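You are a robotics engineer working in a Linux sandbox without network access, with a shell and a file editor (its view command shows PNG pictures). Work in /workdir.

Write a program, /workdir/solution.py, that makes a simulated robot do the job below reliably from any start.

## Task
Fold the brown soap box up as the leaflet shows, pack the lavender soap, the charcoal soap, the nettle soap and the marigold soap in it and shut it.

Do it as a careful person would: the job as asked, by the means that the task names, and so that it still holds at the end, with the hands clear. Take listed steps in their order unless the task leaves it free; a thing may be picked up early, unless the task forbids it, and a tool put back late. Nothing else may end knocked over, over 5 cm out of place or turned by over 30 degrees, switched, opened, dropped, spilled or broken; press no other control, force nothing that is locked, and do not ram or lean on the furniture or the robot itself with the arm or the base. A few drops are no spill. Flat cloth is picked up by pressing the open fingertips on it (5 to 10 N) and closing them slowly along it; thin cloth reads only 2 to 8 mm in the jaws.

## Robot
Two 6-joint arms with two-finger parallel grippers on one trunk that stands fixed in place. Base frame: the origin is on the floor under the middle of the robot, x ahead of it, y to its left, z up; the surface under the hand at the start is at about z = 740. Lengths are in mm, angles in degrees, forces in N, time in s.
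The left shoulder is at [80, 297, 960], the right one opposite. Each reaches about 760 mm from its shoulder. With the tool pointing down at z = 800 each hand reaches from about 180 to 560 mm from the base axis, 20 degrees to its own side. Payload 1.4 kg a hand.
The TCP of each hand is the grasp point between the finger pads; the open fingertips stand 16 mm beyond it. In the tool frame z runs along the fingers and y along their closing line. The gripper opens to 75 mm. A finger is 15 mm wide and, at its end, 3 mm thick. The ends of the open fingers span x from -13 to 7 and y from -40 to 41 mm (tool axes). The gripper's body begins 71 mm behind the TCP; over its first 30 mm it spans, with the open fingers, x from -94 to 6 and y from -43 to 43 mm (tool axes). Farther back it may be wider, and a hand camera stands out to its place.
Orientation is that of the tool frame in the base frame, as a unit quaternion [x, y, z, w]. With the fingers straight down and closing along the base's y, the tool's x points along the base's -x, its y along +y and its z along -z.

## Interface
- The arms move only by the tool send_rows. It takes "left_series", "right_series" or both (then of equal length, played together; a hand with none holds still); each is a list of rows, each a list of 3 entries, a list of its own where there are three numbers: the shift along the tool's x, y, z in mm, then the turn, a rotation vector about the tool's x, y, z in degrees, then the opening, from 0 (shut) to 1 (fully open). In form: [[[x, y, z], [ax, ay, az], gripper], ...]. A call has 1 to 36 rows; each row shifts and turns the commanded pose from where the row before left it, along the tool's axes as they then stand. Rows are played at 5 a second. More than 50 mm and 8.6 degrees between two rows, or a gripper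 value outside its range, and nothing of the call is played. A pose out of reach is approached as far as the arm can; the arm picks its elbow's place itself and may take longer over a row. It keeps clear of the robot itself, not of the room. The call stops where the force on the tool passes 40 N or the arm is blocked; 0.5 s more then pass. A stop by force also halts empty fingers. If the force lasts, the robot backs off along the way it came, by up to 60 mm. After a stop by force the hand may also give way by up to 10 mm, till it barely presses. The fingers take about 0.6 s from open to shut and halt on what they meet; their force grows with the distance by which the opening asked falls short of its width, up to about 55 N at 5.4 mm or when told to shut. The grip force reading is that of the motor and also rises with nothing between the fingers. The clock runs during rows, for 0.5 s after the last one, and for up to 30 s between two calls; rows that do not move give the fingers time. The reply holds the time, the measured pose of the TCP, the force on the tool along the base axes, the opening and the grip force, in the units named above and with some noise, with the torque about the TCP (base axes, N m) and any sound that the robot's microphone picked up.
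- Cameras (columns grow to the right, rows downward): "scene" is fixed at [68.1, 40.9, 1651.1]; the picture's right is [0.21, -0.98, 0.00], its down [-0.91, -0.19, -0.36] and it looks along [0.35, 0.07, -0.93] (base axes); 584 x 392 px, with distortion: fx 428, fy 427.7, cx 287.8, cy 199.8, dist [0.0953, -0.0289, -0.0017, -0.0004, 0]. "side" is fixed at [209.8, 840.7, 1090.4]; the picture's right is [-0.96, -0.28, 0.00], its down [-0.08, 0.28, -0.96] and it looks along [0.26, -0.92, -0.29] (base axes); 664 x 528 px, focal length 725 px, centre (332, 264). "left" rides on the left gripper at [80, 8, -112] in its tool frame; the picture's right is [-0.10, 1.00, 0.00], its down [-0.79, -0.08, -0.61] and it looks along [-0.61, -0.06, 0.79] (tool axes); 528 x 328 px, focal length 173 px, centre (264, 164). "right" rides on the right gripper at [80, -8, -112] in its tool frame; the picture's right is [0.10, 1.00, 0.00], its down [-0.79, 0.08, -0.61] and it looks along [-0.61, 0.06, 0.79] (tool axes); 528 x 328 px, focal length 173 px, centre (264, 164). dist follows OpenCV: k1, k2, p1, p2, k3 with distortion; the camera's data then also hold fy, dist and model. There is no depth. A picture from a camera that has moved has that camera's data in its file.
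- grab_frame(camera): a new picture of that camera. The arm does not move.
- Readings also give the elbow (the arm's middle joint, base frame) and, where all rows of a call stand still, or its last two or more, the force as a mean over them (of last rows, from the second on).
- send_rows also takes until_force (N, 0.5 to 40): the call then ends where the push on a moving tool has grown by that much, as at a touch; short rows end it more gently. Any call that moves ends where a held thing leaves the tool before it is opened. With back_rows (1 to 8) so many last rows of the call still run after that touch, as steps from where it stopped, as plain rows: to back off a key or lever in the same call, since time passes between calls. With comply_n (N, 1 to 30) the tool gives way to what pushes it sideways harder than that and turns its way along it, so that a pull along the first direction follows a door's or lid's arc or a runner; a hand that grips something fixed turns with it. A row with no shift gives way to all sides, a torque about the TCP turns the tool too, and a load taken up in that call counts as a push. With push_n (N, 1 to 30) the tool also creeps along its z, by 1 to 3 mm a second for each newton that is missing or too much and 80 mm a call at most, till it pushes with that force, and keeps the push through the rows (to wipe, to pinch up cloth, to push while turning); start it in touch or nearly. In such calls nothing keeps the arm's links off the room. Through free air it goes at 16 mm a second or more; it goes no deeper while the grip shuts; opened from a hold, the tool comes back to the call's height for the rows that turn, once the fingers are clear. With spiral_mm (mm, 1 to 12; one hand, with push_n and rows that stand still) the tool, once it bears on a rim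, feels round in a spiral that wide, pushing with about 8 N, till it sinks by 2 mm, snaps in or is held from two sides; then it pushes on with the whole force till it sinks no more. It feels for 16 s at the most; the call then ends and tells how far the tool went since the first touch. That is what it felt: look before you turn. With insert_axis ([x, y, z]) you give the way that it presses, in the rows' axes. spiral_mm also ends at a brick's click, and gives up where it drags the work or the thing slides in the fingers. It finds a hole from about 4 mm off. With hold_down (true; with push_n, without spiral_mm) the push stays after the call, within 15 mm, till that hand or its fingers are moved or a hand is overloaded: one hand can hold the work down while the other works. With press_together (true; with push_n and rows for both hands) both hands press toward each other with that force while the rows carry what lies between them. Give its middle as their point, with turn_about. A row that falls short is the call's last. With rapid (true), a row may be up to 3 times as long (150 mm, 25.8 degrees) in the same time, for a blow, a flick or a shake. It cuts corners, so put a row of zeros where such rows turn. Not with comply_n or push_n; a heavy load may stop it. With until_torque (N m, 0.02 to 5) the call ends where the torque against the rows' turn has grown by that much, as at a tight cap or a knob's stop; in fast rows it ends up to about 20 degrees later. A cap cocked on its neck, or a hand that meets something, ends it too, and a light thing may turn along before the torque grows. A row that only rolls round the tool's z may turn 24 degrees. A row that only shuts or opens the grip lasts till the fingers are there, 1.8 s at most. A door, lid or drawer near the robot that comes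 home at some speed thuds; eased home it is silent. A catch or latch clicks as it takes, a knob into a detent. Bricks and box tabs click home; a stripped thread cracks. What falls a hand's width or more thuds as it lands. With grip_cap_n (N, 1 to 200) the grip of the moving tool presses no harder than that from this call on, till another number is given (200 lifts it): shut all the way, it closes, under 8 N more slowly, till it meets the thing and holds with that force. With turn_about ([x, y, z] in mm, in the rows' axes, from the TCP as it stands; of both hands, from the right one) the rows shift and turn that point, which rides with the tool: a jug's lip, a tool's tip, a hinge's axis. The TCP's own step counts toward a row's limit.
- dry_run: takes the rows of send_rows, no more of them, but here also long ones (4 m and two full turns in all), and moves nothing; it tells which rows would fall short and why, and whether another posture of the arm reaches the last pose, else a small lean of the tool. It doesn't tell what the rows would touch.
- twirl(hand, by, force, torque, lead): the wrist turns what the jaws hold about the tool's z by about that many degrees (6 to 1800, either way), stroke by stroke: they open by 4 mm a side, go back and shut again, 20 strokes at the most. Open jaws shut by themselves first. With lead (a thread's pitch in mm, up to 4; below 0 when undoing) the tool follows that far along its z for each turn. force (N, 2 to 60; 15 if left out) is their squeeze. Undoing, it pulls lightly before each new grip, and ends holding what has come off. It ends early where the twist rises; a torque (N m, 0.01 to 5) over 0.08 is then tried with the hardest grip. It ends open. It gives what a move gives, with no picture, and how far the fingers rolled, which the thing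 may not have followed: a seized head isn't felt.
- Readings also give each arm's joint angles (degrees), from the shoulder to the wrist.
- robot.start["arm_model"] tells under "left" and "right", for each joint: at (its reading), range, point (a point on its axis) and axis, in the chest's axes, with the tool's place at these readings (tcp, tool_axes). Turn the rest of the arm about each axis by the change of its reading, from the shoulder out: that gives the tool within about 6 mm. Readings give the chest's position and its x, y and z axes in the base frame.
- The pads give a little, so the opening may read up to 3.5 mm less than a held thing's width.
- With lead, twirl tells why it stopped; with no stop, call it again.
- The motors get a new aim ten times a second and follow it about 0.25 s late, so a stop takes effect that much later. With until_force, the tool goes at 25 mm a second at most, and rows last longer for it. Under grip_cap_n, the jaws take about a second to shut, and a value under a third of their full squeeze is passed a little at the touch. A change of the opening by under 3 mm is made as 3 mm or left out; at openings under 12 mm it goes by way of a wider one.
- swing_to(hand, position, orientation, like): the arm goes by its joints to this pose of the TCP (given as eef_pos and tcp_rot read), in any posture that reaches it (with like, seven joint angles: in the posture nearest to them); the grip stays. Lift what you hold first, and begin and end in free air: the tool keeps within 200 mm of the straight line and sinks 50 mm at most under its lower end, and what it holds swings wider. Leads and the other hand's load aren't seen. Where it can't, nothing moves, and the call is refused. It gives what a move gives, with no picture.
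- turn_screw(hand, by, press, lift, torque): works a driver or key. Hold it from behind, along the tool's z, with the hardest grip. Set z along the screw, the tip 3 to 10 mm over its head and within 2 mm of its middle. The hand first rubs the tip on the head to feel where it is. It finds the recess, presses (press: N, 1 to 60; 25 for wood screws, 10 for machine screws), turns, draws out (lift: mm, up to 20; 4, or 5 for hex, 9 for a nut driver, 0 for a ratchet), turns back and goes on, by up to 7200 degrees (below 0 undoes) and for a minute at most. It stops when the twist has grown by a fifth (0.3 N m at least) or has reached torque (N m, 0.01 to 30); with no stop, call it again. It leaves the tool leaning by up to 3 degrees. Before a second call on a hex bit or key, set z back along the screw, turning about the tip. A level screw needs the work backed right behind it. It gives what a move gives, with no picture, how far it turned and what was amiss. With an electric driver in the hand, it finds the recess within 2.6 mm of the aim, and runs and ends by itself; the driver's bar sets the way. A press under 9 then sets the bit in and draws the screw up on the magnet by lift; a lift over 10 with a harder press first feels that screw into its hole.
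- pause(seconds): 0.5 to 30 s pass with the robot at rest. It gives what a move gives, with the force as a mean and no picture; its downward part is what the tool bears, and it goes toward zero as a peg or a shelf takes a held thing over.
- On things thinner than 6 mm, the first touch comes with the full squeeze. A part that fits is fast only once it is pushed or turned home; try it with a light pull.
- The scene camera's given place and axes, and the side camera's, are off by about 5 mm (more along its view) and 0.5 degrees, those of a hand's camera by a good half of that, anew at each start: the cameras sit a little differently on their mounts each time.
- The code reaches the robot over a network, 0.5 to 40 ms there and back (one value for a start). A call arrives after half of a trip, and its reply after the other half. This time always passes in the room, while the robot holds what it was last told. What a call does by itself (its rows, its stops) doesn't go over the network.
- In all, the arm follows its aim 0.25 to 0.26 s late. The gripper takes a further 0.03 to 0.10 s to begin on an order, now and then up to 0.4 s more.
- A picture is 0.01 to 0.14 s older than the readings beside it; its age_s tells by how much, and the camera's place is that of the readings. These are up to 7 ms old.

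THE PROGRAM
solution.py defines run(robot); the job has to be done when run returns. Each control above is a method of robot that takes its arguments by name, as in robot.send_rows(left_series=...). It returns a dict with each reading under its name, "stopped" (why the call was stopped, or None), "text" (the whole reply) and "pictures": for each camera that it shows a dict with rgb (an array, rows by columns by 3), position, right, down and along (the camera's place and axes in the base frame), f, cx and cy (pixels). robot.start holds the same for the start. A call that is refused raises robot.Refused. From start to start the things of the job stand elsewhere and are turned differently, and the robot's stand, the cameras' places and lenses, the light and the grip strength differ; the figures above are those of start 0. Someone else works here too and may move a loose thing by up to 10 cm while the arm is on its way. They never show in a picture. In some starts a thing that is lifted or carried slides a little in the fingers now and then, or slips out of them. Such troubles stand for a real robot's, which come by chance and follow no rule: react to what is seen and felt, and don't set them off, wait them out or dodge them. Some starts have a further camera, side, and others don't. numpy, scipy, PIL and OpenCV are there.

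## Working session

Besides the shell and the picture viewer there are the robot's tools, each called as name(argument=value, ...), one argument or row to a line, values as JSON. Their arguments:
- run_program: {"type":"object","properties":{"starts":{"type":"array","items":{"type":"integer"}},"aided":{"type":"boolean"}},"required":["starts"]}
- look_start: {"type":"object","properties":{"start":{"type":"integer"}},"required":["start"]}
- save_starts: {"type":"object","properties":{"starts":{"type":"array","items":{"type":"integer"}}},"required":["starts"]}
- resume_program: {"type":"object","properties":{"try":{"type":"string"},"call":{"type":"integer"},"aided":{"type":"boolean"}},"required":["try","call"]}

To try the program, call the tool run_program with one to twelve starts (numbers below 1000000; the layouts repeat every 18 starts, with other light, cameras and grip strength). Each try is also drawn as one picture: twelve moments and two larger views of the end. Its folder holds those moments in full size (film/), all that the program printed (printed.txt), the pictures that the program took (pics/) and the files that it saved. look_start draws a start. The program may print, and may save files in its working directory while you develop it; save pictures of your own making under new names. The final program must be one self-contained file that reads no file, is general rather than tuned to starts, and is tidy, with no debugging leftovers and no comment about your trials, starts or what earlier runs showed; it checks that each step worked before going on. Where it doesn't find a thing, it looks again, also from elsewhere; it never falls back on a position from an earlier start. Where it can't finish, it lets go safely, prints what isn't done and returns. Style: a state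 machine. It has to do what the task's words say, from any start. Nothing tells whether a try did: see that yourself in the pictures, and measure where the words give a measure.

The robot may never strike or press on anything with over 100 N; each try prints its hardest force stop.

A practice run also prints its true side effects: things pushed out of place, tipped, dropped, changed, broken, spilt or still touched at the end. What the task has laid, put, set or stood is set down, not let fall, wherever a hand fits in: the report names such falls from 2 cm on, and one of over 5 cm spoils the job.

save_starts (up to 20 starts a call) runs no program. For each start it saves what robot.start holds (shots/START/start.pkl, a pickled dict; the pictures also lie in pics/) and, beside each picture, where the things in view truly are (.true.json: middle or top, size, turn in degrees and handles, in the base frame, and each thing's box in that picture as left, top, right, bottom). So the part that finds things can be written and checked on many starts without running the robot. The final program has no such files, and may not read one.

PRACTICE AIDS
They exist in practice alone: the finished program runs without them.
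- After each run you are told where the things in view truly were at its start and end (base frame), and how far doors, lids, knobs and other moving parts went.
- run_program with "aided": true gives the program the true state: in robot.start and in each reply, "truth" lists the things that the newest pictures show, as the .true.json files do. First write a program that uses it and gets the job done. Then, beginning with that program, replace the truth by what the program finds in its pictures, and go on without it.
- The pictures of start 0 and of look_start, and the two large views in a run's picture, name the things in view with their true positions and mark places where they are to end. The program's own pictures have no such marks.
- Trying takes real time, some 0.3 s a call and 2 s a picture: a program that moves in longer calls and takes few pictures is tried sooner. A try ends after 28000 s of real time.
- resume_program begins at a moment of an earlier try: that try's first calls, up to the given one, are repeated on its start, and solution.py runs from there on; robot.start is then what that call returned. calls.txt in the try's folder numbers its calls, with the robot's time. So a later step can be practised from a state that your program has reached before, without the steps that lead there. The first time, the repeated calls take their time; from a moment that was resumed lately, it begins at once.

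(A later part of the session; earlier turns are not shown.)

```bash
cd /workdir; cat src/f_setup.py src/g_fold.py
```

```text
# ---------------------------------------------------------------- making ready

CELL = 5.0
XS, YS = np.arange(100, 800, CELL), np.arange(-520, 521, CELL)
SHELF = 148.0  # x of the robot's own front
SKEW = 25.0  # a blank that lies more askew is turned before it is folded


def survey(rig):
    """Finds the blank, and looks at it from several sides to learn the arms' errors."""
    rig.park()
    rig.scene = None
    scene = rig.overview()
    score, box = find_blank([scene])
    if score < 0.5:
        score, box = find_blank([scene] + [rig.look(arm) for arm in rig.arms])
    if score < 0.4:
        raise Trouble("the blank is not to be seen")
    rig.box = box
    middle = box.at([20, 0, 0])
    sightings = []
    for arm in rig.arms:
        aims = [Aim((np.clip(middle[0] + x, 340, 430), middle[1] * 0.7 + y * arm.side, TABLE + z),
                    orient(-heading * arm.side, pitch, -roll * arm.side), OPENING, (0, 0, 0))
                for x, y, z, heading, pitch, roll in ((0, 90, 170, 0, 15, 10), (30, 70, 110, 0, 20, 28),
                                                      (0, 20, 110, 35, 5, -15), (-30, 110, 130, 50, 0, 0),
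                                                      (-20, 60, 120, 90, 12, 0))]
        pictures = []
        for aim in aims + [rig.lookout(arm)]:
            rig.swing({arm: [aim]})
            rig.rest()
            pictures.append(rig.picture(arm.name))
        rig.park(arm)
        arm.eye_shift = find_eye_shift(arm, pictures)
        for picture in pictures:
            view = View(picture, arm.camera(picture))
            if place_camera(view, box, rough=True):
                sightings.append((arm, picture, (box.local(view.position), yaw(-box.heading) @ view.axes)))
    if min(sum(seer is arm for seer, _, _ in sightings) for arm in rig.arms) < 3:
        raise Trouble("the hand cameras did not make out the blank")
    if calibrate(rig.arms, box, sightings) > 2.5:
        raise Trouble("the pictures of the blank do not agree")
    scene = rig.overview()
    if place_camera(scene, box, rough=False):
        rig.scene = scene.position, scene.axes
    covered = np.maximum(bare_table(scene), scene.plan(scene.cardness(), XS, YS, TABLE) > 0.5)
    rig.edge = XS[np.flatnonzero((covered[:, abs(YS) < 280].mean(1) < 0.4) & (XS < box.x)).max(initial=0)]
    near = max(SHELF, rig.edge - 40)
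    rig.room = near, max(box.outline()[:, 0].max() - 3, near + 455)


def bare_table(view):
    bare = (abs(view.warm) < 0.14) & (abs(view.green) < 0.07) & (view.grey > 0.5)
    return view.plan(bare, XS, YS, TABLE) > 0.5


def stations(rig):
    """x of the box for its back ears, for its front, and for packing and shutting."""
    return min(360, rig.room[1] - BLANK[:, 0].max()), max(395, rig.edge + 178), max(345, rig.edge + 85)


def turning_route(rig, lane):
    """Poses that turn the flat blank lengthwise within the room that there is."""
    box, x, route = rig.box, rig.box.x, []
    for t in np.linspace(0, 1, int(abs(box.heading) / 5) + 2)[1:]:
        ahead = Box(0, 0, box.heading * (1 - t)).outline()[:, 0]
        x = max(min(x, rig.room[1] - ahead.max()), rig.room[0] - ahead.min())
        route.append(Box(x, box.y + (lane - box.y) * t, box.heading * (1 - t)))
    return route


def raster(polygons):
    image = np.zeros((len(XS), len(YS)), np.uint8)
    for polygon in polygons:
        cells = (polygon[:, 1::-1] - [YS[0], XS[0]]) / CELL
        cv2.fillPoly(image, [np.int32(cells * 16)], 1, shift=4)
    return image > 0


def needed_table(rig, lane):
    """The part of the table that the box and the hands will sweep."""
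    def patch(box, u0, u1, v):
        return box.at([(u0, -v, 0), (u0, v, 0), (u1, v, 0), (u1, -v, 0)])

    flat = [rig.box] + (turning_route(rig, lane) if abs(rig.box.heading) > SKEW else [])
    start, places = flat[-1], [Box(x, lane, 0) for x in stations(rig)]
    way = [Box(*(start.pose + (places[0].pose - start.pose) * t)) for t in np.linspace(0, 1, 6)]
    return raster([patch(box, -168, 290, 138) for box in flat[1:]] + [patch(start, -55, 65, 172)]
                  + [patch(box, -168, 290, 128) for box in way + places]
                  + [patch(box, -130, 125, 145) for box in places] + [patch(places[2], 130, 280, 175)])


def in_the_way(rig, lane):
    needed = needed_table(rig, lane)
    return [soap for soap in rig.soaps.values() if (needed & raster([soap.outline()])).any()]


def choose_lane(rig):
    return min(np.arange(-70, 71, 10.0), key=lambda y: abs(y) / 45 + len(in_the_way(rig, y)) + abs(y - rig.box.y) / 300)


def free_spots(rig, soap):
    """Places on the soap's side of the lane to set it down lengthwise, the handiest first."""
    def roomy(taken, length, width):
        return cv2.dilate(np.uint8(taken), np.ones((int(length / CELL) | 1, int(width / CELL) | 1), np.uint8)) == 0

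    own = ~roomy(raster([soap.outline()]), 40, 40)
    others = raster([other.outline() for other in rig.soaps.values() if other.name != soap.name])
    clutter = cv2.medianBlur(np.uint8(~bare_table(rig.overview())), 3) > 0
    free = roomy(clutter & ~own | others, 100, 100) & roomy(needed_table(rig, rig.lane), 86, 64)
    spots = [(XS[i], YS[j]) for i, j in np.argwhere(free)
             if 250 < XS[i] < rig.room[1] - 30 and (YS[j] - rig.lane) * (soap.y - rig.lane) > 0]
    return sorted(spots, key=lambda p: np.hypot(p[0] - soap.x, p[1] - soap.y) + abs(p[0] - 390) / 2)


def turn_blank(rig):
    """Drags the flat blank round by up to 30 degrees under two fingertips."""
    box, route = rig.box, turning_route(rig, rig.lane)[:6]
    arm = rig.nearer(box.y)
    heading = bearing(*(box.at([0, 0, 0]) - shoulder(arm.side))[:2]) - (box.heading + route[-1].heading) / 2

    def aim(pose, z, force=(0, 0, 0)):
        return Aim(pose.at([0, 0, z]), orient(pose.heading + heading), OPENING, force=force)

    rig.swing({arm: [aim(box, 60)]})
    rig.move(arm, aim(box, 14))
    rig.settle(arm)
    rig.move(arm, aim(box, CARD, -10 * UP), step=8)
    for pose in route:
        way = pose.at([0, 0, CARD]) - arm.point(vec(0, 0, TIP))
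        rig.trace({arm: [aim(pose, CARD, way * [4, 4, 0] / max(np.linalg.norm(way), 12) - 10 * UP)]}, 3)
    box.x, box.y = arm.point(vec(0, 0, TIP))[:2]
    box.heading = route[-1].heading
    arm.aim = aim(box, CARD, -10 * UP)
    rig.lift(arm)


def shift_box(rig, x):
    """Takes the box by a side wall and slides it to its lane, square to the robot."""
    box = rig.box
    arm = rig.nearer(box.y + rig.lane)

    def aim(gap, z=16):
        return rig.on_box((0, arm.side * SIDE_V, z), gap=gap)

    rig.swing({arm: [aim(40, 75)]})
    rig.move(arm, aim(40))
    rig.settle(arm)
    rig.pinch(arm)
    box.x, box.y, box.heading = x, rig.lane, 0.0
    rig.move(arm, aim(0), step=15, turn=4)
    rig.settle(arm, within=1.5)
    rig.grip(26, arm)
    rig.lift(arm)


# ---------------------------------------------------------------- folding the tray

def hold(rig, arm, u, v, force, lean=33.0, sideways=(0, 0)):
    """Holds the base down under shut fingers, the hand leaning out of the other one's way."""
    def aim(z, push=(0, 0, 0)):
        return rig.on_box((u, v, z), 0, 5, -arm.side * lean, 0, force=push)

    rig.swing({arm: [aim(75)]})
    rig.move(arm, aim(3), aim(3, (*sideways, -force)), step=15)


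def side_axes(side, angle):
    """The ways along a side wall folded so far, and across it in the sense of folding."""
    return vec(0, side * cos(angle), sin(angle)), vec(0, -side * sin(angle), cos(angle))


def beside(rig, arm, v, z, force=(0, 0, 0)):
    return rig.on_box((0, arm.side * v, z), 0, 0, -40 * arm.side, 0, force=force)


def pry_side(rig, arm):
    """Presses a pad on the flat side's cut edge and takes it up; the crease keeps a little of that."""
    s = arm.side

    def aim(angle, off=0, push=0, rise=0, z=0):
        along, across = side_axes(s, angle)
        return rig.on_box(vec(-15, s * SIDE_V, z) + (WALL + off) * along, 0, 0, -5 * s, OPENING,
                          (0, s * OPENING / 2, TIP), rise * across - push * along)

    rig.swing({arm: [aim(0, 10, z=70)]})
    rig.move(arm, aim(0, 10, z=15), aim(0, 8, rise=-3), step=12)
    rig.move(arm, aim(0, 0, 15, -3), step=14)
    rig.move(arm, aim(2, 0, 16, 2), aim(18, 0, 15, 8), aim(34, 0, 12, 10), step=10)
    rig.move(arm, aim(30), aim(20, 20), step=15)


def break_side(rig, arm):
    """Gets a fingertip under the raised edge and lifts, ever harder, until the crease gives."""
    s = arm.side

    def polar():
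        _, v, z = rig.fingertip(arm) - vec(0, s * SIDE_V, CARD / 2)
        return bearing(s * v, z), np.hypot(v, z)

    def aim(angle, radius, force=0):
        along, across = side_axes(s, angle)
        return rig.on_box(vec(0, s * SIDE_V, CARD / 2) + radius * along, 0, 0, -40 * s, 0,
                          force=force * (across - 0.3 * along))

    rig.move(arm, beside(rig, arm, 145, 25), beside(rig, arm, 140, 1, (0, 0, -2)),
             beside(rig, arm, 124, 1, (0, -3 * s, -1)), step=12)
    force, (angle, radius) = 7, polar()
    for _ in range(10):
        rig.move(arm, aim(angle + 8, min(radius, 38) - 2, force), step=14)
        before, (angle, radius) = angle, polar()
        if angle > 50 or radius > 44:
            break
        force = min(force + 1.5 * (angle - before < 6), 14)
    rig.move(arm, aim(angle - 6, 39), aim(20, 41), step=15)


def raise_side(rig, arm):
    """Folds a side wall up and presses it well over, so that it springs back to upright."""
    s, name, holder = arm.side, arm.name + " side", rig.other(arm)
    rig.unsure = {name: (-5, 125), arm.name + " front ear": (-70, 20), arm.name + " back ear": (-70, 20)}

    def aim(angle, force=0, radius=30):
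        along, across = side_axes(s, angle)
        roll = np.interp(angle, (20, 60, 100), (40, 25, 8))
        return rig.on_box(vec(0, s * SIDE_V, CARD / 2) + radius * along - 4 * across, 0, 0, -roll * s, 0,
                          force=force * across)

    hold(rig, holder, -10, -15 * s, 25, 35, (0, 6 * s))
    if rig.box.folds[name] < 18:
        pry_side(rig, arm)
        break_side(rig, arm)
    else:
        rig.swing({arm: [beside(rig, arm, 145, 70)]})
    rig.move(arm, beside(rig, arm, 140, 8), step=15)
    rig.move(arm, beside(rig, arm, 115, 3, (0, -s, 0)), aim(40, 5, 27), step=10)
    rig.trace({arm: [aim(angle, 5, 27) for angle in (60, 75, 90, 105, 120)]}, 8)
    rig.trace({arm: [aim(135, 7), aim(145, 12), aim(155, 18), aim(165, 24), aim(170, 28)]}, 5)
    rig.move(arm, aim(150, 3), aim(125, 0, 32), aim(100, 0, 34), aim(70, 0, 38),
             rig.on_box((0, 135 * s, 70), 0, 0, -20 * s), step=15)
    rig.box.folds.update({name: 88, arm.name + " front ear": -35, arm.name + " back ear": -35})
    rig.lift(arm, holder)


def twist_ear(rig, arm, end, fold, least, most):
    """Pinches an ear (end is 1 at the back and -1 at the front) and turns it in about its crease."""
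    s = arm.side

    def aim(angle, gap, z=16):
        heading = max(angle, least) if end > 0 else 180 - max(angle, least)
        return rig.on_box((end * (EAR_U + 35 * cos(angle)), s * (SIDE_V - 35 * sin(angle)), z), -s * heading, gap=gap)

    start, first = max(fold, fold / 2), max(fold, least)
    rig.swing({arm: [aim(start, 60 if fold < 30 else 36, 75)]})
    rig.move(arm, aim(start, None))
    rig.settle(arm)
    rig.move(arm, aim(max(start, 0), 30), aim(first, 0))
    rig.pinch(arm)
    rig.move(arm, *[aim(angle, 0) for angle in np.linspace(first, most, 9)[1:]], step=40)
    rest = 0.535 * most
    rig.move(arm, *[aim(angle, 0) for angle in np.linspace(most, rest, 4)[1:]],
             aim(rest, 18), aim(rest, 18), aim(rest, 18, 70))


def squeeze_ear(rig, arm):
    """Runs the open fingers along the side wall, which lays the back ear against it, and squeezes both."""
    def aim(u, inner, outer, z=18):
        return rig.on_box((EAR_U + u, arm.side * (SIDE_V - (inner + outer) / 2), z), gap=inner - outer)

    rig.swing({arm: [aim(42, 22, -22, 70)]})
    rig.move(arm, aim(42, 22, -22))
    rig.move(arm, aim(10, 24, -20), aim(-6, 24, -16), aim(-18, 20, -8), aim(-26, 14, -3), step=8)
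    rig.move(arm, aim(-26, 1.5, 1.5))
    rig.pinch(arm)
    rig.move(arm, aim(-26, 14, -2), aim(-18, 22, -4), aim(-6, 24, -10), aim(10, 24, -18), aim(16, 24, -20),
             aim(16, 24, -20, 70), step=12)


def fold_ear(rig, arm, end):
    name, holder = arm.name + (" back ear" if end > 0 else " front ear"), rig.other(arm)
    fold = rig.box.folds[name]
    rig.unsure = {name: (-60, 130), arm.name + " side": (60, 110)}
    hold(rig, holder, 0, 38 * holder.side, 15)
    if end < 0:
        twist_ear(rig, arm, end, fold, 25, 162)
    else:
        if fold < 50:
            twist_ear(rig, arm, end, fold, 0, 120)
        squeeze_ear(rig, arm)
    rig.box.folds[name] = 88
    rig.lift(arm, holder)


def ease_back(rig):
    """Holds the lid down and tips the tray up by a side wall; after that the lid stands off the table."""
    arm = rig.nearer(rig.box.y)
    s, holder = arm.side, rig.other(arm)
    rig.unsure = {"back": (0, 60), "lid": (-10, 40), arm.name + " side": (60, 110)}

    def aim(tilt, gap=None, z=15):
        place = vec(END_U, 0, 0) + rot([0, tilt, 0]) @ vec(-100, s * SIDE_V, z)
        return rig.on_box(place, 0, 5 - 0.35 * tilt, 0, gap)

    def on_lid(z, force=0):
        return rig.on_box((150, -55 * s, z), 80 * s, 32, 0, 0, force=(0, 0, -force))

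    rig.swing({holder: [on_lid(75)], arm: [aim(0, 40, 75)]})
    rig.play({holder: holder.rows([on_lid(3), on_lid(3, 24)], 15), arm: arm.rows([aim(0)], 15)})
    rig.settle(arm)
    rig.pinch(arm, grip_cap_n=22)
    rig.move(arm, *[aim(tilt) for tilt in (15, 30, 45, 55, 64, 64, 50, 36, 26)], step=12)
    rig.move(holder, on_lid(3), on_lid(60), on_lid(130))
    rig.move(arm, aim(13), aim(0))
    rig.grip(26, arm, grip_cap_n=200)
    rig.box.folds["back"] = 27
    rig.lift(arm)


def pry_front(rig, arm):
    """Takes the three front panels up by their cut edge, in two goes, and pushes them upright."""
    s = arm.side

    def aim(angle, off=0, push=0, rise=0, z=0):
        along, across = vec(-cos(angle), 0, sin(angle)), vec(sin(angle), 0, cos(angle))
        return rig.on_box(vec(-END_U, 25 * s, z) + (83.4 + off) * along, -90 * s, 3, 5 * s * max(0, 1 - angle / 45),
                          OPENING, (0, -s * OPENING / 2, TIP), rise * across - push * along)

    rig.swing({arm: [aim(0, 8, z=90)]})
    rig.move(arm, aim(0, 8, z=15), aim(0, 5, rise=-3), step=12)
    rig.move(arm, aim(0, 0, 11, -4), step=12)
    rig.move(arm, aim(2, 0, 11, 1), aim(12, 0, 11, 2), aim(24, -1, 11, 2), aim(34, -3, 11, 2), aim(46, -7, 11, 2),
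             step=12)
    rig.move(arm, aim(32, -2, 6), aim(20, 0, 2), aim(12, 12), aim(0, 10, z=4), step=15)
    rig.move(arm, aim(0, 0, 2, 0, 2), aim(12, 0, 4, 0, -12), aim(30, 0, 5, 2, -15), aim(55, 0, 4, 3, -20),
             aim(70, 0, 2, 3, -22), aim(85, 0, 0, 3, -22), step=12)


def break_top(rig, arm):
    """Pinches the upright inner wall down to the strip and lays the front wall flat under it."""
    s = arm.side

    def aim(angle, gap, lean=0, force=0, up=4, off=0):
        place = -END_U - WALL * cos(angle) - up * sin(lean) - off, 25 * s, CARD / 2 + WALL * sin(angle) + up
        return rig.on_box(place, -90 * s, 8, -lean * s, gap, force=(-force * sin(angle), 0, -force))

    rig.move(arm, aim(82, 14), step=12)
    rig.pinch(arm)
    rig.move(arm, aim(65, 0, 3, 3), aim(45, 0, 8, 6), aim(25, 0, 13, 8), aim(8, 0, 18, 9), step=12)
    rig.move(arm, aim(22, 0), aim(22, 50, off=6), aim(22, 50, off=6), aim(22, 50, up=70, off=6), step=15)


def roll_front(rig, arm):
    """Stands the front wall on the ears, rolls the inner wall over them and presses its tabs home."""
    s = arm.side

    def along(angle):
        return vec(-cos(angle), 0, sin(angle))

    def pushing(front, top, inner, gap, lean, low=0, high=0, off=0):
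        """The far fingertip on the inner wall, with moments (N mm) about the wall's foot and its top."""
        angle, crest = front + top + inner, WALL * along(front)
        p = crest + 6.9 * along(front + top) + 24 * along(angle) + (CARD / 2 + off) * along(angle - 90)
        ahead, up = np.linalg.solve([[p[2], -p[0]], [(p - crest)[2], -(p - crest)[0]]], [low, high])
        return rig.on_box(vec(-END_U, 40 * s, CARD / 2) + p, -90 * s, 8, lean * s, gap, (0, s * (gap / 2 + 1), TIP),
                          (ahead, 0, up))

    def astride(u, z, gap, down=0, inward=0, lean=0):
        """The near pad at u outside the wall, the far finger on the inner wall."""
        return rig.on_box((u, 40 * s, z), -90 * s, 8, -lean * s, gap, (0, -s * gap / 2, TIP), (inward, 0, -down))

    start = pushing(22, 35, 5, 0, 12, off=18)
    rig.swing({arm: [start.shifted(60 * UP, 0)]})
    rig.move(arm, start, pushing(25, 40, 5, 0, 15), step=15)
    rig.trace({arm: [pushing(45, 48, 5, 0, 15, 80, 60), pushing(65, 55, 5, 0, 15, 100, 80),
                     pushing(80, 60, 6, 0, 10, 160, 120), pushing(88, 66, 8, 10, 5, 190, 140),
                     pushing(89, 78, 9, 40, 0, 190, 150)]}, 5)
    rig.move(arm, astride(-86, 38, 40, 7), step=40)
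    force, z = 10, rig.fingertip(arm)[2]
    for _ in range(9):
        rig.move(arm, astride(-76.5, min(z - 4, 36), 30 if z > 30 else 24, force, 1), step=40)
        before, z = z, rig.fingertip(arm)[2]
        if z < 24:
            break
        force = min(force + 3 * (before - z < 3), 25)
    else:
        raise Trouble("the inner wall does not go down")
    rig.move(arm, astride(-81, 26, 24, 5, lean=18), step=40)
    rig.move(arm, astride(-76, 24, 0, 2, lean=18), astride(-74, 24, 0, 2, lean=18), step=40)
    rig.move(arm, astride(-71, 23, 0, 2, lean=4))
    rig.pinch(arm, grip_cap_n=14)
    for force in (12, 20, 28):
        rig.move(arm, astride(-71, 20, 0, force, lean=4), step=40)
    rig.move(arm, astride(-71, 18, 0), astride(-84, 18, 30), astride(-84, 18, 30), astride(-84, 80, 30), step=15,
             grip_cap_n=200)


def fold_front(rig):
    arm, folds = rig.nearer(rig.box.y), rig.box.folds
    holder = rig.other(arm)
    rig.unsure = {"front": (-5, 100), "top": (-10, 110), "inner": (-10, 130)}
    hold(rig, holder, 15, 37 * holder.side, 26, 32, (-5, 0))
    if folds["front"] + folds["top"] < 45:
        pry_front(rig, arm)
        break_top(rig, arm)
    rig.move(holder, holder.aim.shifted(0 * UP, force=-14 * UP))
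    roll_front(rig, arm)
    folds.update({"front": 89, "top": 82, "inner": 98})
    rig.lift(arm, holder)


def seat_front(rig):
    """Presses the top of the front wall down over each tab."""
    arm = rig.nearer(rig.box.y)

    def aim(v, z, force=0):
        return rig.on_box((3.4 - END_U, v * arm.side, z), gap=0, force=(0, 0, -force))

    rig.swing({arm: [aim(45, 80)]})
    for v in (45, -45):
        rig.move(arm, aim(v, 54))
        rig.settle(arm, within=1.5)
        rig.move(arm, aim(v, 42, 4), aim(v, 41, 20), aim(v, 41, 20), aim(v, 42), aim(v, 54), step=10)
    rig.lift(arm)
```

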